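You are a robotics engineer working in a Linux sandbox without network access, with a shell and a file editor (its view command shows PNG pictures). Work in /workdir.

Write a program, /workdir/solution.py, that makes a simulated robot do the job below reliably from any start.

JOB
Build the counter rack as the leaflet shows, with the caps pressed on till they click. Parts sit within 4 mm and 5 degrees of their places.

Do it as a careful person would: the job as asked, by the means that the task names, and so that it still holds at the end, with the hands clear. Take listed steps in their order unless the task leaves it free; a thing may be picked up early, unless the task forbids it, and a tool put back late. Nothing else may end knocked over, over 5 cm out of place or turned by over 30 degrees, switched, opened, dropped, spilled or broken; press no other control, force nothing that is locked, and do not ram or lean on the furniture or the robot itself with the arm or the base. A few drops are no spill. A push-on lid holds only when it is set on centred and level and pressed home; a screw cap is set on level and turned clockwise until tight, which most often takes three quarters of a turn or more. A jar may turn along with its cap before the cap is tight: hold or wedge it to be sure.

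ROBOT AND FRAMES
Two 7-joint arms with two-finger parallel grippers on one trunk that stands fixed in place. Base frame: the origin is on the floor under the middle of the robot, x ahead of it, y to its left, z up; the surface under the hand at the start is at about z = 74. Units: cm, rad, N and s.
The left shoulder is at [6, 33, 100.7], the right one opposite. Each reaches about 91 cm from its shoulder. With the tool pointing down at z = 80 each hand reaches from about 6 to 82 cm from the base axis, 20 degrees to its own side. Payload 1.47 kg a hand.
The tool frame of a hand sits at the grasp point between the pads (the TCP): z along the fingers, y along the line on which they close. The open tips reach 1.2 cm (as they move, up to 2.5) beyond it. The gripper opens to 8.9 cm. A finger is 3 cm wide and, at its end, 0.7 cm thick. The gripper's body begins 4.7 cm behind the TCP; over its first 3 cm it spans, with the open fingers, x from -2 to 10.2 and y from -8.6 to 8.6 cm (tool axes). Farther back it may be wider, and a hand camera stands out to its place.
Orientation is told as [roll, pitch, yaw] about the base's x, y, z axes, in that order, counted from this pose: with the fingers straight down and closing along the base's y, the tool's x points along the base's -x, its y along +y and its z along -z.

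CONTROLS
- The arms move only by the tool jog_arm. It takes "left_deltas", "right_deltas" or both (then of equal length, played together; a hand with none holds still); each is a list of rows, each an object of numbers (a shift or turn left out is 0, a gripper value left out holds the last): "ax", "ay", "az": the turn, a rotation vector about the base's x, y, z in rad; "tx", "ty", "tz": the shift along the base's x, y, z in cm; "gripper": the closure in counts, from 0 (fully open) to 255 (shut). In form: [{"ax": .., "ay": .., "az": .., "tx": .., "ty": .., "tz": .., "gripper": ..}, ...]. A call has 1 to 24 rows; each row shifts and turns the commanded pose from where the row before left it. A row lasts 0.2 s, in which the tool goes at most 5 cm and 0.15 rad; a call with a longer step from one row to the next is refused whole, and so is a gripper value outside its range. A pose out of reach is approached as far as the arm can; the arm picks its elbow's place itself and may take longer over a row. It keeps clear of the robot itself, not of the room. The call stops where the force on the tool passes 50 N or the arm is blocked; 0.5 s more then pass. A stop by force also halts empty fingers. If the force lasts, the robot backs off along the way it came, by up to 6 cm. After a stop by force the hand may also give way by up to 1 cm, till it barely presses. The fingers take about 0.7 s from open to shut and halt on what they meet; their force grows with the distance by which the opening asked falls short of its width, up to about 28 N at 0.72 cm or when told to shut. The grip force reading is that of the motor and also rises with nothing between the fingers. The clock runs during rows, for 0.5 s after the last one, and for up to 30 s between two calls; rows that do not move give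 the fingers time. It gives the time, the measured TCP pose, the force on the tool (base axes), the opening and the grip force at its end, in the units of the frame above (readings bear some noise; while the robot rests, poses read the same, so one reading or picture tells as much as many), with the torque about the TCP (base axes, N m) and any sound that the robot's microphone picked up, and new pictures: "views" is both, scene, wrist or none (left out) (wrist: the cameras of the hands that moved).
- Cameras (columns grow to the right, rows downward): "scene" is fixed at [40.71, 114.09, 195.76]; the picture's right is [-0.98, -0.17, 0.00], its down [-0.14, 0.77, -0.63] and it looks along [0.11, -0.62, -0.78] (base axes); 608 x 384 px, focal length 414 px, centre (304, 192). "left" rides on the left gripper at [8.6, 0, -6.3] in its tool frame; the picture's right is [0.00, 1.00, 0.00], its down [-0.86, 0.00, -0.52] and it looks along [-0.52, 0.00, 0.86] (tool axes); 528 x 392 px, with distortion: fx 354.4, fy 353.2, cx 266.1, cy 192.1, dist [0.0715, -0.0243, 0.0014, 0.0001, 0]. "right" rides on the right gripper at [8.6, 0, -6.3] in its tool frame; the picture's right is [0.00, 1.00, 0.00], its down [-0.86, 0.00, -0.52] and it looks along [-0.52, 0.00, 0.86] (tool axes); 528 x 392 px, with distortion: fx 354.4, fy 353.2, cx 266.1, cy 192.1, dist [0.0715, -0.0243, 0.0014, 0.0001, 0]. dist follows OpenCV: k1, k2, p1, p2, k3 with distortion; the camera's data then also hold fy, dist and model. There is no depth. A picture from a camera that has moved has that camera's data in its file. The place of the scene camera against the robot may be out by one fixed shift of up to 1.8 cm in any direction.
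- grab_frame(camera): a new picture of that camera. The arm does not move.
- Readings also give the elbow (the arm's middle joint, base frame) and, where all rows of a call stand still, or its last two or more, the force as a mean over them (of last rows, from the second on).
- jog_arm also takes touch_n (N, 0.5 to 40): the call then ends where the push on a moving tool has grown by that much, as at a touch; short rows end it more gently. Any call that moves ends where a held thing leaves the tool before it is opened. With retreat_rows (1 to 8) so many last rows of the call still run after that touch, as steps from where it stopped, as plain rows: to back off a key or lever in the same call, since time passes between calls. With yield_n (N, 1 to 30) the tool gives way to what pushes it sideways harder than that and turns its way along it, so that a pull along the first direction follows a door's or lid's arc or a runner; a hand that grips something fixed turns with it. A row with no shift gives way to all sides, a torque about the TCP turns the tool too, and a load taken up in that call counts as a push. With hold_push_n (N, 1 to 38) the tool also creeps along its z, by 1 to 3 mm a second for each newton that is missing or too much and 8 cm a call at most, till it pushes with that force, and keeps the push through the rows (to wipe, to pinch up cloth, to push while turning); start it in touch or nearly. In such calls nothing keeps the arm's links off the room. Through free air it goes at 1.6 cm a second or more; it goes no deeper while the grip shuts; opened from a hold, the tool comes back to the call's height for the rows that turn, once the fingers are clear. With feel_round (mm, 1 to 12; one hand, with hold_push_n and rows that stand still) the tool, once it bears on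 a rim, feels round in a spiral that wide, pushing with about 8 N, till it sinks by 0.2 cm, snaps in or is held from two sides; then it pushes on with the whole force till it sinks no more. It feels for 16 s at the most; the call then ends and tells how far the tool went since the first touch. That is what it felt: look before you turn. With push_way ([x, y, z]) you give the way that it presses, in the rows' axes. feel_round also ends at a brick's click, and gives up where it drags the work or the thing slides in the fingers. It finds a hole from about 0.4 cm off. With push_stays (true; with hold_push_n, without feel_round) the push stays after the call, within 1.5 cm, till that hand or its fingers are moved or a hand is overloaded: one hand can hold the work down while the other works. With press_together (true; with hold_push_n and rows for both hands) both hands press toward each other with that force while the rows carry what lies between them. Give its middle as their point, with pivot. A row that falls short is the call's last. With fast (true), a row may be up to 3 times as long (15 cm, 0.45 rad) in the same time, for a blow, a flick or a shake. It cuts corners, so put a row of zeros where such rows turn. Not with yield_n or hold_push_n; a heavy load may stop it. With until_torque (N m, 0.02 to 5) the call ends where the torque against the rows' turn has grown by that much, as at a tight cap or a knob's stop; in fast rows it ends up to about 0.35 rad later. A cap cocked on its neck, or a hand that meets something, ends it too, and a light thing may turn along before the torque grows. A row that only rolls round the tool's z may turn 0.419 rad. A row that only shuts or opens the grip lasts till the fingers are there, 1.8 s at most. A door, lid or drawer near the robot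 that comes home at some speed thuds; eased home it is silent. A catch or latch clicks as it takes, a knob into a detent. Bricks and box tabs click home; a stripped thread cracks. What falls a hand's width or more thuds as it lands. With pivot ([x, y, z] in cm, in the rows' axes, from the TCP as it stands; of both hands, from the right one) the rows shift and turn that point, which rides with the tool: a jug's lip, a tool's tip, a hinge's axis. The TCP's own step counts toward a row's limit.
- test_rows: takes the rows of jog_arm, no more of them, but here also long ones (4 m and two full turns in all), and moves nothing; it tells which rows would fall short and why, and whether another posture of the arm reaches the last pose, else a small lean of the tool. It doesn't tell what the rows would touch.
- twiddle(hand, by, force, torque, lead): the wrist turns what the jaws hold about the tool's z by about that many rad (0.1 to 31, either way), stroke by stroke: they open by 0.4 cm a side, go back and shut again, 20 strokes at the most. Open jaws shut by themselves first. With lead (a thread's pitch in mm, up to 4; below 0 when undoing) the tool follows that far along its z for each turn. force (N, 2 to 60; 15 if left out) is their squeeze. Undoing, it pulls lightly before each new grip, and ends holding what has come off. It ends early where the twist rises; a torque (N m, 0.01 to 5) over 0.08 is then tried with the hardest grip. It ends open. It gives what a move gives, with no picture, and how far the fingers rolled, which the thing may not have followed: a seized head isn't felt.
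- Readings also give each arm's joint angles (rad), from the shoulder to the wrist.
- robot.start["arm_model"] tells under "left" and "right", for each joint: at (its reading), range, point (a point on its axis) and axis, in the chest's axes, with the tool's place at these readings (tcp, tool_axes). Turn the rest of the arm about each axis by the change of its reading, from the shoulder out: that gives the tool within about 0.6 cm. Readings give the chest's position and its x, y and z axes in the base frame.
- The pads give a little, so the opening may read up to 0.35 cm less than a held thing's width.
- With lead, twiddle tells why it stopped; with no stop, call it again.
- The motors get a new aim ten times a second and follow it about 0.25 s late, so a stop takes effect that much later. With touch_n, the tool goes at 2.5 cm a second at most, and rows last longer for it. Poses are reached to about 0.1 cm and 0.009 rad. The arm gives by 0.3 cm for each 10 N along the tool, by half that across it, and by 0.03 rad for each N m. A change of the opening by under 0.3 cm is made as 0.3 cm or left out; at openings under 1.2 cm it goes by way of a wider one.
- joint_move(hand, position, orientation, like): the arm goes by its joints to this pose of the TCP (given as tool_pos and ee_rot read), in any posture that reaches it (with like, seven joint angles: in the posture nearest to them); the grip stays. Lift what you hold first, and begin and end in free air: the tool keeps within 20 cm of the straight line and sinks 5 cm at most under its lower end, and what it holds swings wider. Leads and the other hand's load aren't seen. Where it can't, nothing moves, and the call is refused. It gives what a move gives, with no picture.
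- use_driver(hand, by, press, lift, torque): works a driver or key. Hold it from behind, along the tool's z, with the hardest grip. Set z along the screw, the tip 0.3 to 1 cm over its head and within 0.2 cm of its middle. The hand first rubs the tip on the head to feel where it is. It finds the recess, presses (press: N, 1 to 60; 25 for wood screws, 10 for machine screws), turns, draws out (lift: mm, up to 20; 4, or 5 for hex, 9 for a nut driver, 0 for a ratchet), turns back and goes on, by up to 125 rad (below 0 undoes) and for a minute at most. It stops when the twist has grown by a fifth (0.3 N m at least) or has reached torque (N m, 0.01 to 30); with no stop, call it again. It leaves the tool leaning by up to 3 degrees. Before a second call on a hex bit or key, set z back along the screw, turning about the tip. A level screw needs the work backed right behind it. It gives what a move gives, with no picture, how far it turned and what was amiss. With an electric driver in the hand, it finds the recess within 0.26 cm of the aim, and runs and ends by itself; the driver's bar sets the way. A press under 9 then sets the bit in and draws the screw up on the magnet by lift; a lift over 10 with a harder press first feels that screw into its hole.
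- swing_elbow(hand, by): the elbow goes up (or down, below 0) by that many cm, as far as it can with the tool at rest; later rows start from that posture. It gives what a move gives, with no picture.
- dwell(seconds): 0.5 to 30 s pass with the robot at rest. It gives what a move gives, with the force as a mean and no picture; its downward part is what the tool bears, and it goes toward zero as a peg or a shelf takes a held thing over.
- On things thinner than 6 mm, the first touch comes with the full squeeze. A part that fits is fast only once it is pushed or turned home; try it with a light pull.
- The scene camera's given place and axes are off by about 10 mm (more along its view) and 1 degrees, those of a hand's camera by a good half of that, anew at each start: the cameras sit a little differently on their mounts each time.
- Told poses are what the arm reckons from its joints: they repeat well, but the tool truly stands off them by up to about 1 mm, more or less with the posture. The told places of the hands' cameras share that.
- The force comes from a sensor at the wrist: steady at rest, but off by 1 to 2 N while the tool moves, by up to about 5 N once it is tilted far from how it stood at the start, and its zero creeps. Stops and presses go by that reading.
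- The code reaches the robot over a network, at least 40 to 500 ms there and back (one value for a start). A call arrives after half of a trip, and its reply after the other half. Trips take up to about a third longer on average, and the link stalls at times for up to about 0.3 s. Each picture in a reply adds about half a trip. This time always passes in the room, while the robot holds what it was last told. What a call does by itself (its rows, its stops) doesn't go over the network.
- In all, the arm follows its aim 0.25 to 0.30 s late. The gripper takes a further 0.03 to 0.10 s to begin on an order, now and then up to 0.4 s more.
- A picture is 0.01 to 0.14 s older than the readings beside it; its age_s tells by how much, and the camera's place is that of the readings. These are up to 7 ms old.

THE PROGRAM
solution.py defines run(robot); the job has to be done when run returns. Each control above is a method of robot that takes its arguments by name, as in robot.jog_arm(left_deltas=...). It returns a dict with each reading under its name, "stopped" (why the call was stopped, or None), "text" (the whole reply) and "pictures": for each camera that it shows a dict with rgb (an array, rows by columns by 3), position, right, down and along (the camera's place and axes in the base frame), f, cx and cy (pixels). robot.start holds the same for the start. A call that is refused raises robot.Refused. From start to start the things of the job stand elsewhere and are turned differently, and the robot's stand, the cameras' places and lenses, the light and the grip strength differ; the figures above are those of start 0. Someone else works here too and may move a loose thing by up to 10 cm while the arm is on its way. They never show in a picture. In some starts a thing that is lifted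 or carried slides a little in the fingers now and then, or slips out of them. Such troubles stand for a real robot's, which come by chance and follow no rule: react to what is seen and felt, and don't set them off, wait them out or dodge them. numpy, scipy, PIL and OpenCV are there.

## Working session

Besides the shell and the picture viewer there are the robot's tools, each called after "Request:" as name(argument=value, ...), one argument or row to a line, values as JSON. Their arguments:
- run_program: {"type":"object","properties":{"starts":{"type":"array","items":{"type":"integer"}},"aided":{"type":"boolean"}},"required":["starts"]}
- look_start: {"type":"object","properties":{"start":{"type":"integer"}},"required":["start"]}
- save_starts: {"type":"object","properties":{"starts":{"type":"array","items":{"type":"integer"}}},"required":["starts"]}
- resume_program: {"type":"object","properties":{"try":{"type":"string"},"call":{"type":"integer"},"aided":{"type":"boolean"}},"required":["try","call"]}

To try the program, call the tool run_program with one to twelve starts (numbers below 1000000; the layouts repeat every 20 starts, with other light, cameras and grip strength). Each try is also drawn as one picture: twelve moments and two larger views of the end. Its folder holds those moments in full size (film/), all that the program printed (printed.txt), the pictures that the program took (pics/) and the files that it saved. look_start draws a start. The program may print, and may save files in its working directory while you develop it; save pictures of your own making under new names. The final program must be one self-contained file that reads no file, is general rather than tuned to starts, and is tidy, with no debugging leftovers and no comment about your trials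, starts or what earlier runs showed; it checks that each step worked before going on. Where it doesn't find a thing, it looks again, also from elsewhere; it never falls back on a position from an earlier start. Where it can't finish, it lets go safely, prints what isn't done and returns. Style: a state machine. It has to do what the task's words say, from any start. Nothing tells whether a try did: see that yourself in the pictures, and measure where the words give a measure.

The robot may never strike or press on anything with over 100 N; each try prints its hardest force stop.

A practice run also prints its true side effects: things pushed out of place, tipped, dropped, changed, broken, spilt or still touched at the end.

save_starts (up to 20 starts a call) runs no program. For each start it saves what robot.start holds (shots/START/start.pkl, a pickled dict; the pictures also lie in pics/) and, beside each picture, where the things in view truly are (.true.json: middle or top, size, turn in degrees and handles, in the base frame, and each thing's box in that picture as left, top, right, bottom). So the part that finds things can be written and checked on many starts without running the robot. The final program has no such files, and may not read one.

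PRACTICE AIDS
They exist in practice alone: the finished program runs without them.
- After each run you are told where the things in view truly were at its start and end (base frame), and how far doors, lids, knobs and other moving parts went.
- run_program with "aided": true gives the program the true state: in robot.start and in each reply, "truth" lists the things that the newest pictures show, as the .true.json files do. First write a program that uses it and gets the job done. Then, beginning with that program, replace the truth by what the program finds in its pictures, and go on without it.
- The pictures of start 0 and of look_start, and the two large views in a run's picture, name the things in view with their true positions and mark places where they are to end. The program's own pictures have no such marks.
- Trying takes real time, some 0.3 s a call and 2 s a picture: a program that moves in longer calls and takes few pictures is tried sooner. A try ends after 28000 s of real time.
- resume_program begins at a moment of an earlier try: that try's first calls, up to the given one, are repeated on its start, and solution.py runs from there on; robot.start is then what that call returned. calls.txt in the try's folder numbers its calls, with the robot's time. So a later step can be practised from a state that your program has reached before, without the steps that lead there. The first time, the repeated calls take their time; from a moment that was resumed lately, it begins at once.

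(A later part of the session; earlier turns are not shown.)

```bash
cd /workdir && cat dev/src/00_head.py dev/src/30_parts.py dev/src/35_hand.py dev/src/62_grasps.py
```

```text
"""Builds the counter rack: uprights, lower beams, lower deck, upper beams, upper deck, caps.

Lengths are in cm, angles in rad and poses are 4 x 4 matrices in the robot's base frame.
"""
import itertools
import math
import warnings
from collections import namedtuple
from enum import Enum, auto
from functools import cache

import cv2
import numpy as np
from scipy.ndimage import map_coordinates
from scipy.sparse.csgraph import dijkstra
from scipy.spatial.distance import cdist
from scipy.spatial.transform import Rotation

warnings.filterwarnings("ignore", "Gimbal lock")
# --------------------------------------------------------------------------------------
# The parts, as unions of boxes
# --------------------------------------------------------------------------------------

TABLE = 74.0
BLUE, DARK, WOOD, LIGHT, COOL = range(5)
CORNERS = np.array(list(itertools.product((-1.0, 1.0), repeat=3)))


def span(x, y, z):
    """A box from its extent along each axis: a (low, high) pair, or a width about zero."""
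    return [(-v / 2, v / 2) if np.isscalar(v) else (min(v), max(v)) for v in (x, y, z)]


def walls(outer, inner, z, centre=(0.0, 0.0)):
    """Four boxes round a rectangular opening."""
    (ox, oy), (ix, iy) = np.broadcast_to(outer, 2) / 2, np.broadcast_to(inner, 2) / 2
    boxes = [span((s * ix, s * ox), 2 * oy, z) for s in (-1, 1)] + [span(2 * ix, (s * iy, s * oy), z) for s in (-1, 1)]
    return list(np.array(boxes) + np.array([*centre, 0.0])[:, None])


def box_corners(boxes):
    return boxes.mean(2)[:, None] + CORNERS * np.diff(boxes)[:, None, :, 0] / 2


def box_edges(box):
    """Points along each edge, the normals of its two faces and, for points meant for near views alone, their spacing."""
    for axis, sides in itertools.product(range(3), np.ndindex(2, 2)):
        length = box[axis, 1] - box[axis, 0]
        if length > 0.45:
            count = 3 * int(np.clip(round(2.2 * math.sqrt(length) + 0.3 * length), 2, 18))
            line, faces = np.empty((count, 3)), np.zeros((2, 3))
            line[:, axis] = box[axis, 0] + length * (np.arange(count) + 0.5) / count
            for k, side in enumerate(sides):
                other = (axis + 1 + k) % 3
                line[:, other], faces[k, other] = box[other, side], 2 * side - 1
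            yield line, faces, np.where(np.arange(count) % 3 == 1, np.inf, length / count)


def quarter_turns(*axes_and_counts):
    """Rotations by so many quarter turns about each axis."""
    return [turn(axis * count * math.pi / 2) for axis, counts in axes_and_counts for count in counts]


class Shape:
    """Boxes to look at, coarser boxes to keep clear of, and sample points on the edges.

    Turns in symmetry leave the shape as it is; turns in alike leave it much the same to look at.
    """

    def __init__(self, name, colour, boxes, hull=None, bevel=0.0, slots=(), hollow=None, symmetry=(), alike=()):
        self.name, self.colour, self.bevel = name, colour, bevel
        self.boxes = np.array(boxes, float)
        self.hull = self.boxes if hull is None else np.array(hull, float)
        self.bounds = np.stack([self.boxes[:, :, 0].min(0), self.boxes[:, :, 1].max(0)], -1)
        self.middle = Z * self.bounds[2].mean()
        self.corners = box_corners(self.hull).reshape(-1, 3)
        self.symmetry, self.alike = ([pose(self.middle - rotation @ self.middle, rotation) for rotation in (np.eye(3), *turns)]
                                     for turns in (symmetry, alike))
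        samples = [*self.edge_samples(), *self.crease_samples(hollow), *self.slot_samples(slots)]
        self.points, self.normals, self.owner, self.spacing = (np.array(column) for column in zip(*samples))
        self.printed = self.owner < 0
        self.tangents = cross(self.normals[:, 0], self.normals[:, 1])

    def contains(self, points):
        inside = (points[:, None] > self.boxes[..., 0]) & (points[:, None] < self.boxes[..., 1])
        return inside.all(2).any(1)

    def edge_samples(self):
        """Points on the outward edges of the union, with the normals of the two faces there."""
        for number, box in enumerate(self.boxes):
            for line, faces, spacings in box_edges(box):
                probes = [faces[0] + faces[1], faces[0] - faces[1], faces[1] - faces[0]]
                for k in np.nonzero(~np.any([self.contains(line + 0.02 * probe) for probe in probes], 0))[0]:
                    yield line[k], faces, number, spacings[k]

    @staticmethod
    def crease_samples(hollow):
        """Points on the inward edges of a hollow that is open at the top."""
        for line, faces, spacings in box_edges(np.array(hollow)) if hollow else ():
            if faces[:, 2].max() < 1:
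                yield from ((point, -faces, 0, spacing) for point, spacing in zip(line, spacings))

    def resting(self, frame, height):
        """The frame, raised or lowered until the shape's lowest corner is at the height."""
        return shifted(frame, Z * (height - apply(frame, self.corners)[:, 2].min()))

    @staticmethod
    def slot_samples(slots):
        """Points round the dark slots, with the face's normal and the way out of the slot."""
        for centre, way in itertools.product(slots, (X, -X, Z, -Z)):
            yield centre + way * (0.2, 0, 0.5), np.array([Y * np.sign(centre[1]), way]), -1, np.inf


HALF_TURNS = quarter_turns((Z, [2]))

PLATE, SOCKET_TOP = 1.2, 3.8
SOCKETS = [(x, y) for x in (-13.5, 13.5) for y in (-6.5, 6.5)]
PLINTH = Shape(
    "plinth", DARK,
    [span(32, 18, (0, PLATE))]
    + [b for s in SOCKETS for b in walls(2.9, 2.1, (PLATE, 3.55), s) + walls(2.9, 2.5, (3.55, SOCKET_TOP), s)],
    hull=[span(32, 18, (0, PLATE))] + [span((x - 1.45, x + 1.45), (y - 1.45, y + 1.45), (PLATE, SOCKET_TOP))
                                       for x, y in SOCKETS],
    bevel=0.04, symmetry=HALF_TURNS)

POST, POST_HEIGHT = 2.0, 21.5
POCKET_FLOORS, POCKET_DEPTH = (5.1, 15.6), 2.8
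UPRIGHT = Shape(
    "upright", LIGHT,
    [span(POST, POST, (0, POST_HEIGHT - 0.15)), span(1.7, 1.7, (POST_HEIGHT - 0.15, POST_HEIGHT))]
    + [span((1, 2.4), 0.86, (z - 0.5, z)) for z in POCKET_FLOORS]
    + [span((1, 2.4), (s * 0.43, s * 0.84), (z - 0.5, z + 2.55)) for z in POCKET_FLOORS for s in (-1, 1)]
    + [span((1, 2.2), (s * 0.68, s * 0.84), (z + 2.55, z + POCKET_DEPTH)) for z in POCKET_FLOORS for s in (-1, 1)],
    hull=[span(POST, POST, (0, POST_HEIGHT))] + [span((1, 2.4), 1.7, (z - 0.5, z + POCKET_DEPTH)) for z in POCKET_FLOORS],
    slots=[np.array([x, y, 4.6 + 2.7 * k]) for x in (-0.37, 0.37) for y in (-1, 1) for k in range(6)],
    alike=quarter_turns((Z, [1, 2, 3]), (X, [2]), (Y, [2]), (unit(X + Y), [2]), (unit(X - Y), [2])))

TONGUE_DROP, BEAM_TOP = 0.9, 1.1
BEAM = Shape(
    "beam", BLUE,
    [span(21.95, 1.4, 2 * BEAM_TOP)] + [span((s * 10.975, s * 12.4), 0.8, (-TONGUE_DROP, BEAM_TOP)) for s in (-1, 1)],
    bevel=0.04, symmetry=HALF_TURNS, alike=quarter_turns((X, [1, 2, 3])))

RIB, DECK_TOP = 0.7, 2.8
DECK = Shape(
    "deck", COOL,
    [span(21.6, 14.4, (RIB, RIB + 0.3))] + walls((21.6, 14.4), (21.0, 13.8), (RIB + 0.3, DECK_TOP))
    + [span(20, (s * 5.25, s * 5.65), (0, RIB)) for s in (-1, 1)],
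    hollow=span(21.0, 13.8, (RIB + 0.3, DECK_TOP)), bevel=0.12, symmetry=HALF_TURNS)
DECK_FLIP = pose((RIB + DECK_TOP) * Z, turn(math.pi * X))

CAP_WIDTH, CAP_HEIGHT, CAP_DEPTH = 2.7, 1.8, 1.3
CAP = Shape(
    "cap", DARK,
    [span(CAP_WIDTH, CAP_WIDTH, (CAP_DEPTH, CAP_HEIGHT))] + walls(CAP_WIDTH, 2.1, (0, CAP_DEPTH)),
    hull=[span(CAP_WIDTH, CAP_WIDTH, (0, CAP_HEIGHT))], bevel=0.08,
    symmetry=quarter_turns((Z, [1, 2, 3])), alike=quarter_turns((X, [1, 2, 3]), (Y, [1, 3])))
CAP_FLIP = pose(CAP_HEIGHT * Z, turn(math.pi * X))

HOLDER_CUPS = (-9.6, -3.2, 3.2, 9.6)
HOLDER = Shape(
    "holder", WOOD,
    [span(25, 7, (0, 0.7))] + [b for x in HOLDER_CUPS for b in walls(3.8, 2.3, (0.7, 3), (x, 0))],
    hull=[span(25, 7, (0, 0.7))] + [span((x - 1.9, x + 1.9), 3.8, (0.7, 3)) for x in HOLDER_CUPS], symmetry=HALF_TURNS)

LEAFLET_LEAN = turn(-54 * DEG * Y)
LEAFLET = Shape(
    "leaflet", LIGHT, [span(12, 42, 0.3)],
    hull=[span((-6, 27), 42.4, 0.3), span((1, 9), 42.4, (-8, 0)), span((9, 27), 42.4, (-12, 0))])

BAR = Shape("bar", LIGHT, [span(POST, POST, (0, POST_HEIGHT))])


class Part:
    """A thing in the room, where it is believed to be."""

    def __init__(self, shape, frame, done=False):
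        self.shape, self.frame, self.done = shape, frame, done

    @property
    def level(self):
        """Whether it rests squarely on the table."""
        return np.abs(self.frame[2, :3]).max() > 0.99999 and abs(apply(self.frame, self.shape.corners)[:, 2].min() - TABLE) < 0.01

    @property
    def centre(self):
        return apply(self.frame, self.shape.middle)

    @property
    def blocker(self):
        return self.frame, self.shape.hull
# --------------------------------------------------------------------------------------
# The hand, as boxes in the tool frame
# --------------------------------------------------------------------------------------

FULL_OPENING = 8.89
CAMERA = pose((8.6, 0, -6.3), np.stack([Y, cross(unit((-0.5175, 0, 0.8557)), Y), unit((-0.5175, 0, 0.8557))], 1))
PALM = np.array([span((-2.4, 2.8), 10.5, (-8.0, -4.6)), span((-3.8, 3.8), 10.5, (-18.0, -8.0)),
                 span((-5.9, -3.3), 3.6, (-13.2, -8.3)), span((7.3, 11.2), 2.8, (-10.9, -6.2)),
                 span((3.6, 7.6), 1.2, (-13.5, -9.3))])


def tip_reach(opening):
    """How far the finger tips stand beyond the grasp point."""
    return math.sqrt(5.5 ** 2 - (opening / 2 - 0.9) ** 2) - 3.0


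def finger_boxes(opening, widest=None):
    """Tips, fingers and knuckles, over the whole travel between two openings."""
    widest = opening if widest is None else widest
    inner, outer = opening / 2, widest / 2
    far, near = tip_reach(opening), tip_reach(widest)
    elbow = 0.65 * widest / FULL_OPENING
    pieces = [(2.0, 0.72, (near - 0.8, far)), (2.9, 1.05, (near - 1.5, far - 0.5)),
              (3.2, 1.45, (near - 4.2, far - 1.3)), (2.9, 2.7, (near - 5.6, far - 3.9)),
              (2.0, 5.2 - 1.3 * elbow, (near - 7.6 - 4.6 * elbow, far - 5.3))]
    return np.array([span(width, (s * inner, s * (outer + thick)), z) for width, thick, z in pieces for s in (-1, 1)])
# --------------------------------------------------------------------------------------
# Grasps, as tool poses in the part's frame
# --------------------------------------------------------------------------------------

Grasps = namedtuple("Grasps", "tools widths costs askew")
FINGER_ROOM = 1.1
HAND_BALLS = np.array([(0, 0, 0.5, 3.0), (0, 3.5, -4.5, 3.4), (0, -3.5, -4.5, 3.4), (0, 0, -10.5, 5.8),
                       (0, 0, -17, 5.8), (9.2, 0, -8.5, 3.6), (0, 0, -26, 8.5)])


def backed(tools, distance):
    """The tool poses, drawn back along their fingers."""
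    return shifted(tools, -distance * tools[..., :3, 2])


def pinches(shape, centres, closing, width, depths, cost=0.0, askew=False, angles=range(0, 360, 15)):
    """Grasps that close along one line round the centres, with the tips so deep beyond them."""
    first = -Z if abs(closing[2]) < 0.5 else Y
    tools, costs = [], []
    for centre, depth, angle, sign in itertools.product(np.array(centres, float), depths, angles, (1, -1)):
        approach = math.cos(angle * DEG) * first + math.sin(angle * DEG) * cross(closing, first)
        tools.append(pose(centre + approach * (depth - tip_reach(width)), axes_from(approach, sign * closing)))
        costs.append(cost + 0.1 * norm(centre - shape.middle) + 0.8 * (max(depths) - depth))
    tools, hand, part = np.array(tools), hand_solid(width + 0.4, width + FINGER_ROOM), solid(pose(), shape.hull)
    free = np.min([body_gaps(backed(tools, distance), hand, part) for distance in (0, 2, 4)], 0) > 0.15
    return Grasps(tools[free], np.full(free.sum(), width), np.array(costs)[free], np.full(free.sum(), askew))


def corner_pinches(shape, centres, width, depths):
    """Grasps on a square part that are turned against its faces, for where the arm can do no better."""
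    return [pinches(shape, centres, heading((quarter + angle) * DEG),
                    round(width * math.sqrt(2) * math.cos((45 - abs(angle)) * DEG), 2), depths,
                    cost=1.0 + abs(angle) / 15, askew=True, angles=range(-90, 91, 15))
            for quarter in (0, 90) for angle in (-30, -15, 15, 30, 45)]


@cache
def grasps_of(shape):
    """All grasps on a shape. Those that are askew serve only to set it down elsewhere."""
    if shape is UPRIGHT:
        along = [(0, 0, z) for z in (2.5, 6.3, 9.8, 11.5, 13.2, 16.5, 20.2)]
        groups = [pinches(shape, along, closing, POST, (0.55, 1.5)) for closing in (X, Y)]
        groups += corner_pinches(shape, [(0, 0, 11.5), (0, 0, 20.2)], POST, (1.8,))
    elif shape is BEAM:
        along = [(x, 0, 0) for x in range(-8, 9, 2)]
        angles = [side + tilt for side in (0, 180) for tilt in range(-60, 61, 15)]
        groups = [pinches(shape, along, Y, 1.4, (0.0, 0.75), angles=angles),
                  pinches(shape, along, Y, 1.4, (-0.35,), cost=3.0, angles=range(-30, 31, 15)),
                  pinches(shape, along, Z, 2.2, (0.35, 0.9), cost=0.8, angles=angles)]
    elif shape is DECK:
        angles, depths = range(-60, 61, 10), (0.3, 0.65, 0.95)
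        groups = [pinches(shape, [(x, y, 2.2) for x in (-4, -2, 0, 2, 4) for y in (-7.05, 7.05)], Y, 0.3, depths, angles=angles),
                  pinches(shape, [(x, y, 2.2) for x in (-10.65, 10.65) for y in (-2, 0, 2)], X, 0.3, depths, 3.0, angles=angles)]
        groups = [group._replace(costs=group.costs + 0.3 * np.abs(dot(group.tools[:, :2, 3], cross(group.tools[:, :3, 1], Z)[:, :2])))
                  for group in groups]
        for side, (x, y) in ((0, (0, -7.2)), (90, (10.8, 0)), (180, (0, 7.2)), (270, (-10.8, 0))):
            edge = [(x + step * (not x), y + step * (not y), (RIB + DECK_TOP) / 2) for step in (-3, 0, 3)]
            groups.append(pinches(shape, edge, Z, DECK_TOP - RIB, (0.7, 1.2), 4.0, True, range(side - 45, side + 46, 15)))
    else:
        centre = [(0, 0, 1.0)]
        groups = [pinches(shape, centre, closing, CAP_WIDTH, (-0.1, 0.3, 0.7)) for closing in (X, Y)]
        groups += corner_pinches(shape, centre, CAP_WIDTH, (0.3, 0.7))
    return Grasps(*(np.concatenate(column) for column in zip(*groups)))


@cache
def twins_of(shape):
    """For each turn that leaves the shape as it is, which grasp each grasp turns into."""
    tools = grasps_of(shape).tools
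    return np.array([cdist((symmetry @ tools).reshape(-1, 16), tools.reshape(-1, 16)).argmin(1) for symmetry in shape.symmetry])


def crowding(first, second, least_gap=0.2):
    """Cost of having one hand at each of the first tool poses and the other at each of the second."""
    one, two = (HAND_BALLS[:, :3] @ np.swapaxes(tools[:, :3, :3], 1, 2) + tools[:, None, :3, 3] for tools in (first, second))
    gaps = np.full((len(first), len(second)), FAR)
    for a, b in np.ndindex(len(HAND_BALLS), len(HAND_BALLS)):
        np.minimum(gaps, cdist(one[:, a], two[:, b]) - HAND_BALLS[a, 3] - HAND_BALLS[b, 3], out=gaps)
    spread = ramp(cdist(one[:, -1], two[:, -1]), 20.0, 42.0)
    return np.where(gaps > least_gap, 0.25 * (FAR - gaps) + 2.0 * (1 - spread), np.inf).astype(np.float32)


@cache
def crowding_of(shape):
    """Crowding for all pairs of grasps, with room to spare for a part that will not sit just as planned."""
    return crowding(grasps_of(shape).tools, grasps_of(shape).tools, 0.7)
```

```bash
cd /workdir && cat dev/src/64_places.py dev/src/66_routes.py
```

```text
# --------------------------------------------------------------------------------------
# The places of the parts in the rack, and the way into each
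# --------------------------------------------------------------------------------------

RACK_TOP = TABLE + PLATE + POST_HEIGHT
RACK_ROOM = np.array([span(29, 15, (PLATE, 35))])
Step = namedtuple("Step", "frame look", defaults=(False,))


def level_frame(position, along):
    return pose(position, turn(yaw_of(along) * Z))


def raised(frame, height):
    return shifted(frame, height * Z)


class Place:
    """Where a part belongs. Its goal follows from where the things that bear it really are.

    The way in is a list of the part's frames that ends right over the goal. The hand leaves by
    drawing back along its fingers and then, where it would stand among the uprights, by rising.
    """

    shape, drops, draw_back, rise_to = None, (0.0,), 8.0, 0.0

    def __init__(self, name, bearers):
        self.name, self.bearers, self.part = name, bearers, None

    @property
    def frame(self):
        return self.part.frame if self.part else self.goal()

    def fill(self, part):
        self.part, part.done, part.frame = part, True, self.goal()

    def vacate(self):
        self.part.done, self.part = False, None

    def goal(self):
        raise NotImplementedError

    def way_in(self, goal):
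        raise NotImplementedError

    def key_points(self):
        """Points of the part at which it has to fit, in its own frame."""
        return self.shape.corners

    def confined(self, frame):
        """The part's frame as it is seen, held to what the place allows."""
        return frame

    def misfit(self, frame, aim):
        return norm(apply(frame, self.key_points()) - apply(aim, self.key_points())).max()


class Base(Place):
    shape = PLINTH


class Socket(Place):
    shape = UPRIGHT

    def __init__(self, name, base, x, y):
        super().__init__(name, [base])
        self.seat = level_frame((x, y, PLATE), -x * X)

    def goal(self):
        return self.bearers[0].frame @ self.seat

    def way_in(self, goal):
        return [Step(raised(goal, 9.5)), Step(raised(goal, 6.0), look=True)]

    def key_points(self):
        return np.array([(0, 0, 0.0), (0, 0, 8.0), (2.0, 0, 4.0)])


class Pockets(Place):
    """A beam has only 2 mm of play between its uprights, so it is swung in between them end by end."""

    shape, drops, draw_back, rise_to = BEAM, (0.0, 0.4, 0.8, 1.2), 4.0, RACK_TOP + 5.0

    def __init__(self, name, sockets, floor):
        super().__init__(name, sockets)
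        self.floor = floor

    def goal(self):
        a, b = (apply(socket.frame, (POST / 2, 0, self.floor + TONGUE_DROP)) for socket in self.bearers)
        return level_frame((a + b) / 2, b - a)

    def way_in(self, goal):
        along, over = goal[:3, 0], raised(goal, POCKET_DEPTH + 0.8)
        side = -np.sign(goal[0, 1])
        aside = side * goal[:3, 1]
        swung = turned(over, -side * 6.5 * DEG * Z, apply(over, 12.4 * X))
        beside = shifted(swung, 2.6 * aside - 0.6 * along)
        return [Step(raised(beside, RACK_TOP + 4.0 - beside[2, 3])), Step(beside, look=True),
                Step(shifted(swung, -0.6 * along)), Step(shifted(swung, 0.22 * along)),
                Step(shifted(over, 0.22 * along)), Step(over)]

    def key_points(self):
        return np.array([(-12.0, 0, 0), (12.0, 0, 0)])

    def confined(self, frame):
        """Between its uprights, the beam's ends are hard to see, but it cannot be off along its length."""
        goal = self.goal()
        along, aside, over = apply(inverse(goal), frame[:3, 3])
        return shifted(frame, (np.clip(along, -0.15, 0.15) - along) * goal[:3, 0]) if abs(aside) < 1.0 and over < 5.0 else frame


class Shelf(Place):
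    shape, draw_back, rise_to = DECK, 4.0, RACK_TOP + 5.0

    def __init__(self, name, beams, sockets):
        super().__init__(name, [*beams, *sockets])

    def goal(self):
        beams, posts = (np.array([place.frame for place in group]) for group in (self.bearers[:2], self.bearers[2:]))
        along = unit(beams[0, :3, 0] + np.sign(beams[0, :3, 0] @ beams[1, :3, 0]) * beams[1, :3, 0])
        centre = beams[:, :3, 3].mean(0) + (BEAM_TOP - RIB) * Z
        between_posts = (posts[:, :3, 3] + posts[:, :3, 2] * (centre[2] - posts[:, 2:3, 3])).mean(0)
        return level_frame(centre + along * ((between_posts - centre) @ along), along)

    def way_in(self, goal):
        over_pockets = TABLE + PLATE + POCKET_FLOORS[1] + POCKET_DEPTH + 0.2 - goal[2, 3]
        last = [Step(raised(goal, 1.6), look=True)] if over_pockets > 3 else []
        return [Step(raised(goal, RACK_TOP + 4.5 - goal[2, 3]), look=True), Step(raised(goal, over_pockets), look=True), *last]

    def key_points(self):
        return np.array([(x, y, RIB) for x in (-10.5, 10.5) for y in (-6.0, 6.0)])


class PostTop(Place):
    shape, draw_back, clicked, presses = CAP, 7.0, False, 0

    def vacate(self):
        super().vacate()
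        self.clicked, self.presses = False, 0

    def goal(self):
        return self.bearers[0].frame @ pose((POST_HEIGHT - CAP_DEPTH) * Z)

    def way_in(self, goal):
        return [Step(raised(goal, 6.0)), Step(raised(goal, CAP_DEPTH + 0.8), look=True)]


class Spot(Place):
    """A free spot on the table."""

    drops = (0.0, 0.3, 0.6, 1.0)

    def __init__(self, shape, frame):
        super().__init__("table", [])
        self.shape, self.rest = shape, frame

    def fill(self, part):
        part.frame = self.rest

    def goal(self):
        return self.rest

    def way_in(self, goal):
        return [Step(raised(goal, 6.0), look=True), Step(raised(goal, 1.5))]


def rack_places(plinth):
    """The places in the order of the leaflet's steps. Within a step the far side comes first."""
    base = Base("plinth", [])
    base.part = plinth
    far, left = np.sign(plinth.frame[0, 1]), np.sign(plinth.frame[1, 0])
    rows = {name: [Socket(f"{name} {end} upright", base, 13.5 * left * x, 6.5 * far * y) for end, x in (("left", 1), ("right", -1))]
            for name, y in (("far", 1), ("near", -1))}
    sockets = [*rows["far"], *rows["near"]]
    places = list(sockets)
    for level, floor in zip(("lower", "upper"), POCKET_FLOORS):
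        beams = [Pockets(f"{level} {name} beam", row, floor) for name, row in rows.items()]
        places += [*beams, Shelf(f"{level} deck", beams, sockets)]
    return places + [PostTop(f"cap of the {socket.name}", [socket]) for socket in sockets]
# --------------------------------------------------------------------------------------
# Choosing arms and grasps
# --------------------------------------------------------------------------------------

LEAST_GAP, HOVER, LIFT = 0.22, 8.0, 4.5
HANDOVER_COST, SET_DOWN_COST = 4.0, 25.0


def sweep(paths, anchor):
    """The poses along the paths, at most 3 cm apart, beginning with the anchor."""
    yield paths[:, anchor]
    for a, b in itertools.pairwise(paths.swapaxes(0, 1)):
        shift = b[:, :3, 3] - a[:, :3, 3]
        count = math.ceil(norm(shift).max() / 3.0)
        for k in range(count):
            yield shifted(a, shift * k / count)
    yield paths[:, -1]


def judge(arm, space, paths, widths, anchor, daring=0.0):
    """Cost and first posture for each path of the hand, with fingers set for things of these widths.

    At a high cost, the hand may come closer to things than it should by as much as daring.
    """
    kinematics = arm.kinematics
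    wrists = backed(paths[:, anchor], -kinematics.wrist_in_tool[2])[:, :3, 3]
    reach = kinematics.upper + kinematics.fore + norm(kinematics.wrist_in_tool[:2])
    gaps = np.where(norm(wrists - kinematics.shoulder) < reach, FAR, -FAR)
    for width in np.unique(widths[gaps > 0]):
        hand, group = hand_solid(width, width + FINGER_ROOM), np.nonzero((widths == width) & (gaps > 0))[0]
        for tools in sweep(paths[group], anchor):
            alive = gaps[group] > LEAST_GAP - daring
            apart = np.where(table_gaps(tools[alive], hand) > LEAST_GAP, FAR, -FAR)
            apart[apart > 0] = body_gaps(tools[alive][apart > 0], hand, space.things)
            gaps[group[alive]] = np.minimum(gaps[group[alive]], apart)
    costs, joints = reach_along(space, paths, hand_solid(4.0), arm.joints, gaps > LEAST_GAP - daring, anchor)
    return Reach(costs + 1.5 * (1 - ramp(gaps, LEAST_GAP, 1.5)) + 60 * np.maximum(LEAST_GAP - gaps, 0), joints)


def picking(arm, space, part, tools, widths, daring):
    """Cost and first posture for taking the part with each grasp; space does not hold the part."""
    at = part.frame @ tools
    lifted = body_gaps(np.array([raised(part.frame, h) for h in (0.0, 1.5, 3.0, LIFT)]), solid(pose(), part.shape.hull), space.things)
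    blocked = np.inf if lifted.min() < min(0.0, lifted[0]) - 0.3 else 0.0
    costs, joints = judge(arm, space, np.stack([backed(at, HOVER), at, raised(at, LIFT)], 1), widths, 1, daring)
    return Reach(costs + blocked, joints)


def least_drops(space, place, goals, tools, widths):
    """How far over its seat the part has to be let go, for the fingers to keep off what is below."""
    gaps, seated = np.zeros((len(place.drops), len(tools))), goals @ tools
    for (k, drop), width in itertools.product(enumerate(place.drops if len(place.drops) > 1 else ()), np.unique(widths)):
        gaps[k, widths == width] = space.hand_gaps(raised(seated[widths == width], drop), hand_solid(width, width + FINGER_ROOM))
    return np.array(place.drops)[np.argmax(gaps >= np.minimum(LEAST_GAP + 0.1, gaps[-1] - 0.02), 0)]


def way_out(place, seated):
    """The hand's poses after it has let go."""
    back = backed(seated, place.draw_back)
    return [back, shifted(back, np.maximum(place.rise_to - back[..., 2:3, 3], 0.0) * Z)]


def placing(arm, space, place, goals, tools, widths):
    """Cost and first posture for bringing the part to each goal with the grasp that goes with it."""
    ways = np.array([[step.frame for step in place.way_in(goal)] for goal in goals.reshape(-1, 4, 4)]) @ tools[:, None]
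    drops = least_drops(space, place, goals, tools, widths)
    seated = shifted(goals @ tools, drops[:, None] * Z)
    paths = np.concatenate([ways, np.stack([seated, *way_out(place, seated)], 1)], 1)
    costs, joints = judge(arm, space, paths, widths, ways.shape[1])
    return Reach(costs + 1.5 * drops, joints)


def passed_on(crowded, costs):
    """For each giver's grasp, the cost of going on by way of each taker's grasp."""
    return HANDOVER_COST + crowded + costs.astype(np.float32)


def onward_costs(cell, place):
    """For each arm and grasp, the cost of getting from there into the place, by up to two handovers."""
    shape, grasps, loads = place.shape, grasps_of(place.shape), [arm.load for arm in cell.arms]
    direct = {}
    for arm in cell.arms:
        square, costs = ~grasps.askew, np.full(len(grasps.tools), np.inf)
        costs[square] = placing(arm, cell.space(arm, loads, postures=()), place, place.goal(),
                                grasps.tools[square], grasps.widths[square]).costs
        direct[arm] = costs[twins_of(shape)].min(0)
    onward = direct
    for _ in range(2 if shape in (UPRIGHT, BEAM) else 0):
        onward = {arm: np.minimum(direct[arm], passed_on(crowding_of(shape), taking_costs(shape, onward[arm.other])).min(1))
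                  for arm in cell.arms}
    return onward


def taking_costs(shape, onward):
    grasps = grasps_of(shape)
    return np.where(grasps.askew, np.inf, grasps.costs + onward)


def set_down_costs(shape):
    """Cost of going on by way of the table; it is least for grasps from the part's upper side."""
    tools = grasps_of(shape).tools
    underneath = (shape is DECK) & (table_gaps(raised(tools, TABLE), hand_solid(1.5)) < LEAST_GAP)
    return SET_DOWN_COST + 2.0 * (1 + tools[:, 2, 2]) * (shape is not UPRIGHT) + 6.0 * underneath


Pick = namedtuple("Pick", "cost arm part tool width joints")


def best_pick(cell, part, onward=None, without=(), extra=(), unrest=0.0):
    """The cheapest way to take up a part, counting what has to follow. Unrest makes the choice freer and bolder."""
    grasps, picks, daring = grasps_of(part.shape), [], min(0.15 * unrest, 0.6)
    usable = ~grasps.askew | (part.frame[2, 2] > 0.99) | (part.shape is DECK)
    for arm in cell.arms:
        costs, joints = np.full(len(usable), np.inf), np.zeros((len(usable), 7))
        space = cell.space(arm, [part, *without], extra, postures=())
        costs[usable], joints[usable] = picking(arm, space, part, grasps.tools[usable], grasps.widths[usable], daring)
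        costs += grasps.costs + np.minimum(set_down_costs(part.shape), onward[arm] if onward else np.inf)
        best = np.argmin(costs + unrest * cell.random.random(len(costs)))
        picks.append(Pick(costs[best], arm, part, grasps.tools[best], grasps.widths[best], joints[best]))
    return min(picks, key=lambda pick: pick.cost)


def obstructions(cell, part, others):
    """Those of the other parts that have to go before this one can be taken up, and the room that this will need."""
    pick = best_pick(cell, part, None, others)
    if not np.isfinite(pick.cost):
        return [], []
    for other in sorted(others, key=lambda other: -norm(other.centre - part.centre)):
        fewer = [each for each in others if each is not other]
        if np.isfinite((without_it := best_pick(cell, part, None, fewer)).cost):
            others, pick = fewer, without_it
    frames = pick.arm.kinematics.frames(np.array(postures_along(pick.arm, pick.joints, [part.frame @ pick.tool])))
    return others, [solid(tool, hand_boxes(FULL_OPENING)) for tool in frames[2]] + [
        solid(pose(), link_cubes(balls, 1.1)) for balls in link_balls(*frames)]


def plan_meeting(giver, tool, width):
    """Postures in which the giver shows its load and the other hand hovers before this grasp on it."""
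    cell, taker, part = giver.cell, giver.other, giver.load
    own = inverse(giver.grip)
    rotations = Rotation.random(2500, cell.random).as_matrix()
    across = unit(rotations @ (backed(own, 24.0) - backed(tool, 24.0))[:3, 3]) * giver.side
    forward = rotations @ (own[:3, 2] + tool[:3, 2])
    rotations = rotations[(across[:, 1] > 0.6) & (forward[:, 0] > -0.3) & (forward[:, 2] < 0.5)]
    centres = cell.random.uniform((42, -14, 88), (58, 14, 114), (len(rotations), 3))
    frames = pose(centres - rotations @ part.shape.middle, rotations)
    spaces = [cell.space(arm, [part], postures=()) for arm in (giver, taker)]
    frames = frames[spaces[0].hand_gaps(frames, solid(pose(), part.shape.hull)) > 3.0]
    if not len(frames):
        return None
    paths = (np.stack([frames @ own, backed(frames @ own, HOVER)], 1), np.stack([backed(frames @ tool, HOVER), frames @ tool], 1))
    giving = judge(giver, spaces[0], paths[0], np.full(len(frames), giver.opening + 2.0), 0)
    taking = judge(taker, spaces[1], paths[1], np.full(len(frames), width + 2.0), 1)
    costs = giving.costs + taking.costs + 0.04 * (frames[:, :3, :3] @ part.shape.middle + frames[:, :3, 3])[:, 2]
    for k in np.argsort(costs)[:min(20, np.isfinite(costs).sum())]:
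        giver_ends, taker_ends = (np.vstack([reach.joints[k], arm.kinematics.follow(reach.joints[k], path[k, 1:], 4)[0]])
                                  for arm, reach, path in zip((giver, taker), (giving, taking), paths))
        if cell.space(taker, [part], postures=giver_ends).gaps(taker_ends, hand_solid(width + 2.0)).min() > 0.8:
            return giving.joints[k], taking.joints[k]
    return None


Plan = namedtuple("Plan", "cost joints symmetry drop")


def plan_placing(arm, places):
    """For each of these places of one kind, the best way to put the load there with the grip as it is."""
    place, symmetry = places[0], np.array(arm.load.shape.symmetry)
    space = arm.cell.space(arm, postures=())
    goals = np.repeat([place.goal() for place in places], len(symmetry), 0)
    tools = np.tile(symmetry @ inverse(arm.grip), (len(places), 1, 1))
    widths = np.full(len(tools), arm.opening)
    reach, drops = placing(arm, space, place, goals, tools, widths), least_drops(space, place, goals, tools, widths)
    best = reach.costs.reshape(len(places), -1).argmin(1)
    return [Plan(reach.costs[k], reach.joints[k], symmetry[choice], drops[k])
            for choice, k in zip(best, best + len(symmetry) * np.arange(len(places)))]


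Handover = namedtuple("Handover", "cost tool width postures")


def plan_handover(giver, onward, limit, unrest):
    """The best handover that costs less than the limit, or None."""
    shape, grasps = giver.load.shape, grasps_of(giver.load.shape)
    costs = passed_on(crowding(inverse(giver.grip)[None], grasps.tools)[0], taking_costs(shape, onward[giver.other]))
    costs = costs + unrest * giver.cell.random.random(len(costs))
    for k in np.argsort(costs)[:12]:
        postures = costs[k] < limit and plan_meeting(giver, grasps.tools[k], grasps.widths[k])
        if postures:
            return Handover(costs[k], grasps.tools[k], grasps.widths[k], postures)
    return None


TIP_CORNER, TIP_RADIUS = np.array([0.9, 0.0, 1.82]), 0.6
Press = namedtuple("Press", "cost arm offset joints")


def finger_tip_poses():
    """Tool poses that bear on the origin with shut finger tips, flat or leaning on one corner, and their costs."""
    leans, yaws = np.array(list(itertools.product((0, -25, 25, -45, 45, -65, 65), range(0, 360, 15)))).T
    rotations = turn(np.outer(yaws * DEG, Z)) @ turn(np.outer(leans * DEG, Y)) @ TOOL_DOWN
    corners = TIP_CORNER * np.stack([-np.sign(leans), *np.ones((2, len(leans)))], 1)
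    return pose(TIP_RADIUS * Z - np.einsum("nij,nj->ni", rotations, corners), rotations), 0.12 * np.abs(leans)


def plan_press(cell, cap, unrest):
    """The best way to bear on the middle of a cap."""
    tips, lean_costs = finger_tip_poses()
    offsets, presses = raised(tips, CAP_HEIGHT), []
    over = raised(shifted(offsets, cap.frame[:3, 3]), 1.2)
    for arm in cell.arms:
        costs, joints = judge(arm, cell.space(arm, [cap], postures=()), np.stack([backed(over, 5.0), over], 1), np.zeros(len(over)), 1)
        costs = costs + lean_costs + 2 * unrest * cell.random.random(len(costs))
        best = np.argmin(costs)
        presses.append(Press(costs[best], arm, offsets[best], joints[best]))
    return min(presses, key=lambda press: press.cost)


RESTS = {UPRIGHT: [np.eye(3), *quarter_turns((X, [1, 3]), (Y, [3]))], BEAM: [np.eye(3), *quarter_turns((X, [1, 3, 2]))],
         DECK: [np.eye(3), *quarter_turns((X, [0.25, -0.25, 0.5, -0.5]), (Y, [0.25, -0.25, 0.5, -0.5]))],
         CAP: [np.eye(3), *quarter_turns((X, [1, 2]))]}


def plan_set_down(arm, rack=(), onward=None, reserved=()):
    """A free spot for the load, outside the reserved room, from which it is easily taken up again once the rack stands.

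    A deck that cannot be laid flat is set down aslant, on one edge.
    """
    cell, shape, options = arm.cell, arm.load.shape, []
    things = merged([cell.space(arm, extra=rack, postures=()).things, *reserved])
    for number, rest in enumerate(RESTS[shape]):
        places = cell.random.uniform((36, -54, 0, -math.pi), (62, 54, 0, math.pi), (1500, 4))
        frames = pose(places[:, :3], turn(np.outer(places[:, 3], Z))) @ shape.resting(pose(-rest @ shape.middle, rest), TABLE)
        gaps = body_gaps(frames, solid(pose(), grown(shape.hull, 1.5)), things)
        inland = (frames[:, 0, :3] @ shape.corners.T).min(1) + frames[:, 0, 3] > 34
        chosen = np.argsort(-gaps - cell.random.random(len(gaps)))
        chosen = chosen[inland[chosen] & (gaps[chosen] > 0)][:80]
        if not len(chosen) or shape is DECK and any(np.isfinite(option[0]) for option in options):
            continue
        spots = [Spot(shape, frame) for frame in frames[chosen]]
        plans = plan_placing(arm, spots)
        costs = np.array([plan.cost for plan in plans]) + 0.5 * (FAR - gaps[chosen])
        for k in np.argsort(costs)[:min(3, np.isfinite(costs).sum())]:
            again = best_pick(cell, Part(shape, spots[k].rest), onward, [arm.load], rack).cost
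            options.append((costs[k] + again + (3.0 if number and not onward else 0.0), spots[k], plans[k]))
    cost, spot, plan = min(options, key=lambda option: option[0], default=(np.inf, None, None))
    if not np.isfinite(cost):
        raise Setback(f"there is no spot to set the {shape.name} down")
    return spot, plan
```

```bash
cd /workdir && cat dev/src/70_sight.py; cat tmp/mockA.txt tmp/mockB.txt
```

```text
# --------------------------------------------------------------------------------------
# Looking over the whole table
# --------------------------------------------------------------------------------------

STATIONS = np.array([((32, 10, 128), (60, 6, 78)), ((62, 12, 126), (66, -4, 78)), ((42, 26, 134), (46, 22, 78)),
                     ((68, 26, 128), (68, 40, 78)), ((54, 66, 126), (64, 36, 78)), ((30, 44, 130), (60, 46, 78))], float)
INVENTORY = {DECK: 2, BEAM: 4, HOLDER: 1, LEAFLET: 1, UPRIGHT: 4, CAP: 4}
LEDGES = {UPRIGHT: [POST_HEIGHT], BEAM: [BEAM_TOP], DECK: [RIB + 0.3, DECK_TOP]}
LOOKING_OPENING = 1.5


def clear_the_view(arm):
    if abs(arm.opening - LOOKING_OPENING) > 0.4:
        arm.set_opening(LOOKING_OPENING)


def tour(cell, stray):
    """Pictures of the table from high over it, each hand on its own side, up to so far off the stations."""
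    views = []
    for arm in cell.free_arms:
        clear_the_view(arm)
        for eye, target in STATIONS * (1, arm.side, 1):
            eye = eye + stray * cell.random.uniform((-1, -1, -0.5), (1, 1, 0.2))
            if go_to_best(arm, viewing_tools(eye, target, 12)):
                views.append(arm.look())
    return views


def eyes_round(cell, target, distances, elevations, count):
    """Camera places on all sides of a point."""
    azimuth, elevation, distance = cell.random.uniform(*zip((0, 360), elevations, distances), (count, 3)).T
    return target + distance[:, None] * (heading(azimuth * DEG) * np.cos(elevation * DEG)[:, None] + np.outer(np.sin(elevation * DEG), Z))


def share_in_sight(eyes, points, blockers):
    """For each camera place, the share of the points that nothing hides."""
    hidden = np.zeros((len(points), len(eyes)), bool)
    for frame, boxes in blockers:
        back = inverse(frame)
        hidden |= [pierces(point, apply(back, eyes), boxes) for point in apply(back, points)]
    return 1 - hidden.mean(0)


def look_round(cell, target, count, elevations=(45, 85)):
    """Pictures of one spot from several sides."""
    views = []
    for arm in itertools.islice(itertools.cycle(cell.free_arms), count):
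        eyes = eyes_round(cell, target, (30, 42), elevations, 80)
        costs = 6 * (1 - share_in_sight(eyes, target + 6 * CORNERS[1::2] * (1, 1, 0.2), cell.blockers()))
        for view in views:
            costs += 6 * ramp(norm(eyes - view.frame[:3, 3]), 22.0, 5.0)
        if go_to_best(arm, viewing_tools(eyes, target, 4), np.repeat(costs, 4)):
            clear_the_view(arm)
            views.append(arm.look())
    return views


def refit(cell, part, views, freedom=any_way(0.05, 0.004)):
    """A fit close to the part's frame that leaves out what only just shows behind other parts."""
    return fit_pose(views, part.shape, part.frame, freedom, [(frame, grown(boxes, 0.25)) for frame, boxes in cell.blockers(part)], (4, 2))


def is_gone(fit):
    """Whether the pictures show the part's place without it; the less they show, the worse the fit has to be."""
    return (0.3 - fit.support) * math.sqrt(fit.count) > 0.6


def find_plinth(cell, views):
    """The plinth's frame; the cameras' mountings are set right on it."""
    guesses = usual_guesses(Chart(views), PLINTH)
    if guesses:
        frame = max(guesses, key=lambda guess: guess[0])[1][0]
        plinth = Part(PLINTH, fit_pose(views, PLINTH, frame, on_table(1.0, 0.05), reaches=(14, 8)).frame)
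        errors = [arm.camera.error for arm in cell.arms]
        calibrate(views, [plinth], [], (26, 20, 16, 12, 8, 5, 3, 2))
        if fit_pose(views, PLINTH, plinth.frame, on_table(0.1, 0.01), reaches=(2,)).support > 0.8 * GOOD_SUPPORT:
            return plinth.frame
        for arm, error in zip(cell.arms, errors):
            arm.camera.error = error
    raise Setback("the plinth is not to be seen")


def still_there(cell, part, views):
    """Refits a loose part; false if the pictures show its place without it."""
    fit = refit(cell, part, views, on_table(0.3, 0.03) if part.level else any_way(0.2, 0.02))
    if fit.support > NEW_SUPPORT:
        part.frame = fit.frame
    return not is_gone(fit)


def missing(cell, shape):
    return INVENTORY[shape] - sum(part.shape is shape for part in cell.parts)


def take_stock(cell, views, hints=()):
    """Adds the parts that the pictures show and that were not known yet; hints are parts where they may be."""
    chart = Chart(views, tall=[part for part in cell.rack if part.shape is UPRIGHT])
    shelves = {round(part.frame[2, 3] + ledge) for part in cell.rack for ledge in LEDGES.get(part.shape, ())}
    for shape in INVENTORY:
        if missing(cell, shape):
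            frames = [hint.frame for hint in hints if hint.shape is shape]
            cell.parts += find(chart, shape, missing(cell, shape), cell.parts, frames, shelves)
            if shape in (BEAM, CAP):
                calibrate(views, [part for part in cell.parts if part.level and part.shape not in (LEAFLET, HOLDER)],
                          cell.parts, (4, 2))


# --------------------------------------------------------------------------------------
# Looking at the work
# --------------------------------------------------------------------------------------

CLOSE_REACHES = (16, 6, 2)
LOOKOUT_DIP = 10 * DEG


def share_in_picture(tools, points):
    """For each tool pose, the share of the points that its camera shows clear of the fingers."""
    cameras = tools @ CAMERA
    across, down, depth = np.moveaxis((points - cameras[:, None, :3, 3]) @ cameras[:, :3, :3], -1, 0)
    return ((np.abs(across) < 0.66 * depth) & (np.abs(down + LOOKOUT_DIP * depth) < 0.32 * depth)).mean(1)


def watch(worker, part, points, coming=()):
    """Yields pictures of these points of a part, taken by the free hand, each across the line of sight of the last.

    The free hand keeps out of the postures that the worker is coming to.
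    """
    cell, observer, target = worker.cell, worker.other, points.mean(0)
    blockers = [*cell.blockers(part), *cell.robot_blockers(observer)[1:]]
    distances = 0.9 * norm(points - target).max() + np.array([18.0, 32.0])
    eye = apply(observer.tool, CAMERA[:3, 3])
    seen = share_in_sight(eye[None], points, blockers) * share_in_picture(observer.tool[None], points)
    if seen[0] > 0.6 and norm(eye - target) < distances[1] + 4.0 and observer.opening < 2 * LOOKING_OPENING:
        yield observer.look()
    else:
        eye = apply(worker.tool, CAMERA[:3, 3])
    while True:
        eyes = eyes_round(cell, target, distances, (28 if part.shape is DECK else 10, 70), 600)
        eyes = eyes[norm(eyes - observer.kinematics.shoulder) < 76]
        end_on = ((unit(eyes - target) @ (points - target).T) ** 2).sum(1) / ((points - target) ** 2).sum()
        costs = (10 * (1 - share_in_sight(eyes, points, blockers)) + 0.1 * norm(eyes - target) + 8 * end_on
                 + 8 * (unit(eyes - target) @ unit(eye - target)) ** 2)
        for batch in np.array_split(np.argsort(costs), 3):
            tools = viewing_tools(eyes[batch], target, 6, LOOKOUT_DIP)
            if go_to_best(observer, tools, np.repeat(costs[batch], 6) + 10 * (1 - share_in_picture(tools, points)), coming):
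                break
        else:
            return
        clear_the_view(observer)
        eye = apply(observer.tool, CAMERA[:3, 3])
        yield observer.look()


def slid(shape, frame, step):
    """The frame and, if the shape is long and thin, that frame slid along its length in such steps."""
    along = frame[:3, np.argmax(np.diff(shape.bounds))]
    distances = np.arange(step, 6.5, step) if shape in (UPRIGHT, BEAM) else ()
    return [frame] + [shifted(frame, sign * distance * along) for distance in distances for sign in (-1, 1)]


def sight_loose(arm, part):
    """Refits a part that lies before the hand."""
    standing = part.shape is UPRIGHT and abs(part.frame[2, 2]) > 0.5
    freedom = on_table(0.5, 0.06) if part.level else any_way(0.25, 0.02)
    views, blockers = [arm.look()], arm.cell.blockers(part)
    frames = [part.frame] if standing else slid(part.shape, part.frame, 1.5)
    fit = best_fit(views, part.shape, frames, freedom, blockers, CLOSE_REACHES, margin=0.3)
    if fit.support < GOOD_SUPPORT:
        raise Lost(part, "is no longer where it was")
    part.frame = right_way_up(views, part.shape, fit.frame, blockers)


def is_askew(arm):
    """Whether the load is held by its edges and not by two faces; a deck, whether by its whole height and not by a wall."""
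    return arm.opening > 1.5 if arm.load.shape is DECK else np.abs(arm.grip[1, :3]).max() < math.cos(9 * DEG)


def play_in_hand(arm):
    """How the load may be off in the fingers: it slides and swivels between the pads, and a thin wall sags."""
    sag, swivel = {DECK: (0.05, 0.06), CAP: (0.005, 0.008)}.get(arm.load.shape, (0.015, 0.06))
    freedom = np.kron(np.eye(2), arm.tool[:3, :3]) @ np.diag([0.35, 0.2, 0.35, sag, swivel, sag])
    if is_askew(arm):
        freedom = np.column_stack([freedom, np.r_[0, 0, 0, 0.15 * arm.load.frame[:3, 2]]])
    return Unknown([arm.load], freedom, apply(arm.tool, (tip_reach(arm.opening) - 1.0) * Z))


def slipped(arm, centre):
    """Frames to which the load may have slipped between the pads. A deck that sags prises them apart."""
    frame, axes = arm.load.frame, arm.tool[:3, :3]
    if arm.load.shape is DECK and not is_askew(arm):
        inward = axes[:, 1] * np.sign((arm.load.centre - centre) @ axes[:, 1])
        sag, hinge = math.asin(frame[:3, 2] @ inward), unit(cross(frame[:3, 2], inward))
        slips = [turned(frame, (angle * DEG - sag) * hinge, centre) for angle in np.arange(0, max(200 * (arm.opening - 0.33), 1), 7)[:5]]
    else:
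        slips = [shifted(frame, 1.2 * axes @ way) for way in (0 * X, X, -X, Z, -Z)]
    return [turned(slip, angle * DEG * axes[:, 1], centre) for slip in slips for angle in range(-64, 65, 8)]


def play_of_rack(cell):
    """How the rack may be off: as a whole on the table, each upright about its foot, and each other part."""
    plinth, *others = cell.rack
    return [Unknown(cell.rack, on_table(0.2, 0.006), plinth.centre)] + [
        Unknown([part], np.diag([0, 0, 0, 0.012, 0.012, 0.02])[:, 3:], part.frame[:3, 3]) if part.shape is UPRIGHT
        else Unknown([part], any_way(0.08, 0.02 if part.shape is CAP else 0.005), part.centre) for part in others]


def sight_rack(cell, views, wanted):
    """Refits the rack, and tells which of the wanted parts are gone from it."""
    adjust(views, play_of_rack(cell), cell.parts, (12, 6), wobble=0.1)
    return [part for part in wanted if is_gone(refit(cell, part, views))]


def sight_load(arm, views, own_view):
    """Finds how the load sits in the fingers: much as it did, or else slid and swivelled further."""
    (part,), freedom, centre = play_in_hand(arm)
    blockers = arm.cell.blockers(part)

    def search(frames, more_views=(), margin=0.35):
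        return best_fit([*views, *more_views], part.shape, frames, freedom, blockers, CLOSE_REACHES, centre, margin)

    fit = search(slid(part.shape, part.frame, 0.9))
    if fit.support < SURE_SUPPORT or part.shape is DECK:
        fit = search([fit.frame, *slipped(arm, centre)])
        fit = search(slid(part.shape, fit.frame, 0.9))
    if fit.support < GOOD_SUPPORT:
        raise Setback(f"the {part.shape.name} is not to be seen in the fingers")
    if part.shape is UPRIGHT:
        fit = search([fit.frame @ alike for alike in UPRIGHT.alike], [own_view], margin=0.55)
    arm.hold(part, fit.frame)


def sight_work(arm, points, bearers=(), coming=()):
    """Refits the load together with the parts that are to bear it; tells whether the free hand had a view."""
    cell, views = arm.cell, list(itertools.islice(watch(arm, arm.load, points, coming), 2))
    if views:
        own_view = arm.look()
        if bearers and (gone := sight_rack(cell, views, [cell.rack[0], *bearers])):
            raise Lost(gone[0], "is no longer where it was")
        sight_load(arm, views, own_view)
        adjust([*views, own_view], [play_in_hand(arm), *(play_of_rack(cell) if bearers else ())], cell.parts, (8, 4, 2), wobble=0.15)
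        arm.hold(arm.load, arm.load.frame)
    return bool(views)


def sight_seated(cell, place, views):
    """How far the part in a place is off its seat, by these pictures."""
    part = place.part
    part.frame = place.goal()
    adjust(views, [Unknown([part], any_way(0.3, 0.03), part.centre), *play_of_rack(cell)], cell.parts, (10, 5, 2), wobble=0.15)
    part.frame = place.confined(part.frame)
    return place.misfit(part.frame, place.goal()) if refit(cell, part, views).support > GOOD_SUPPORT else np.inf
```

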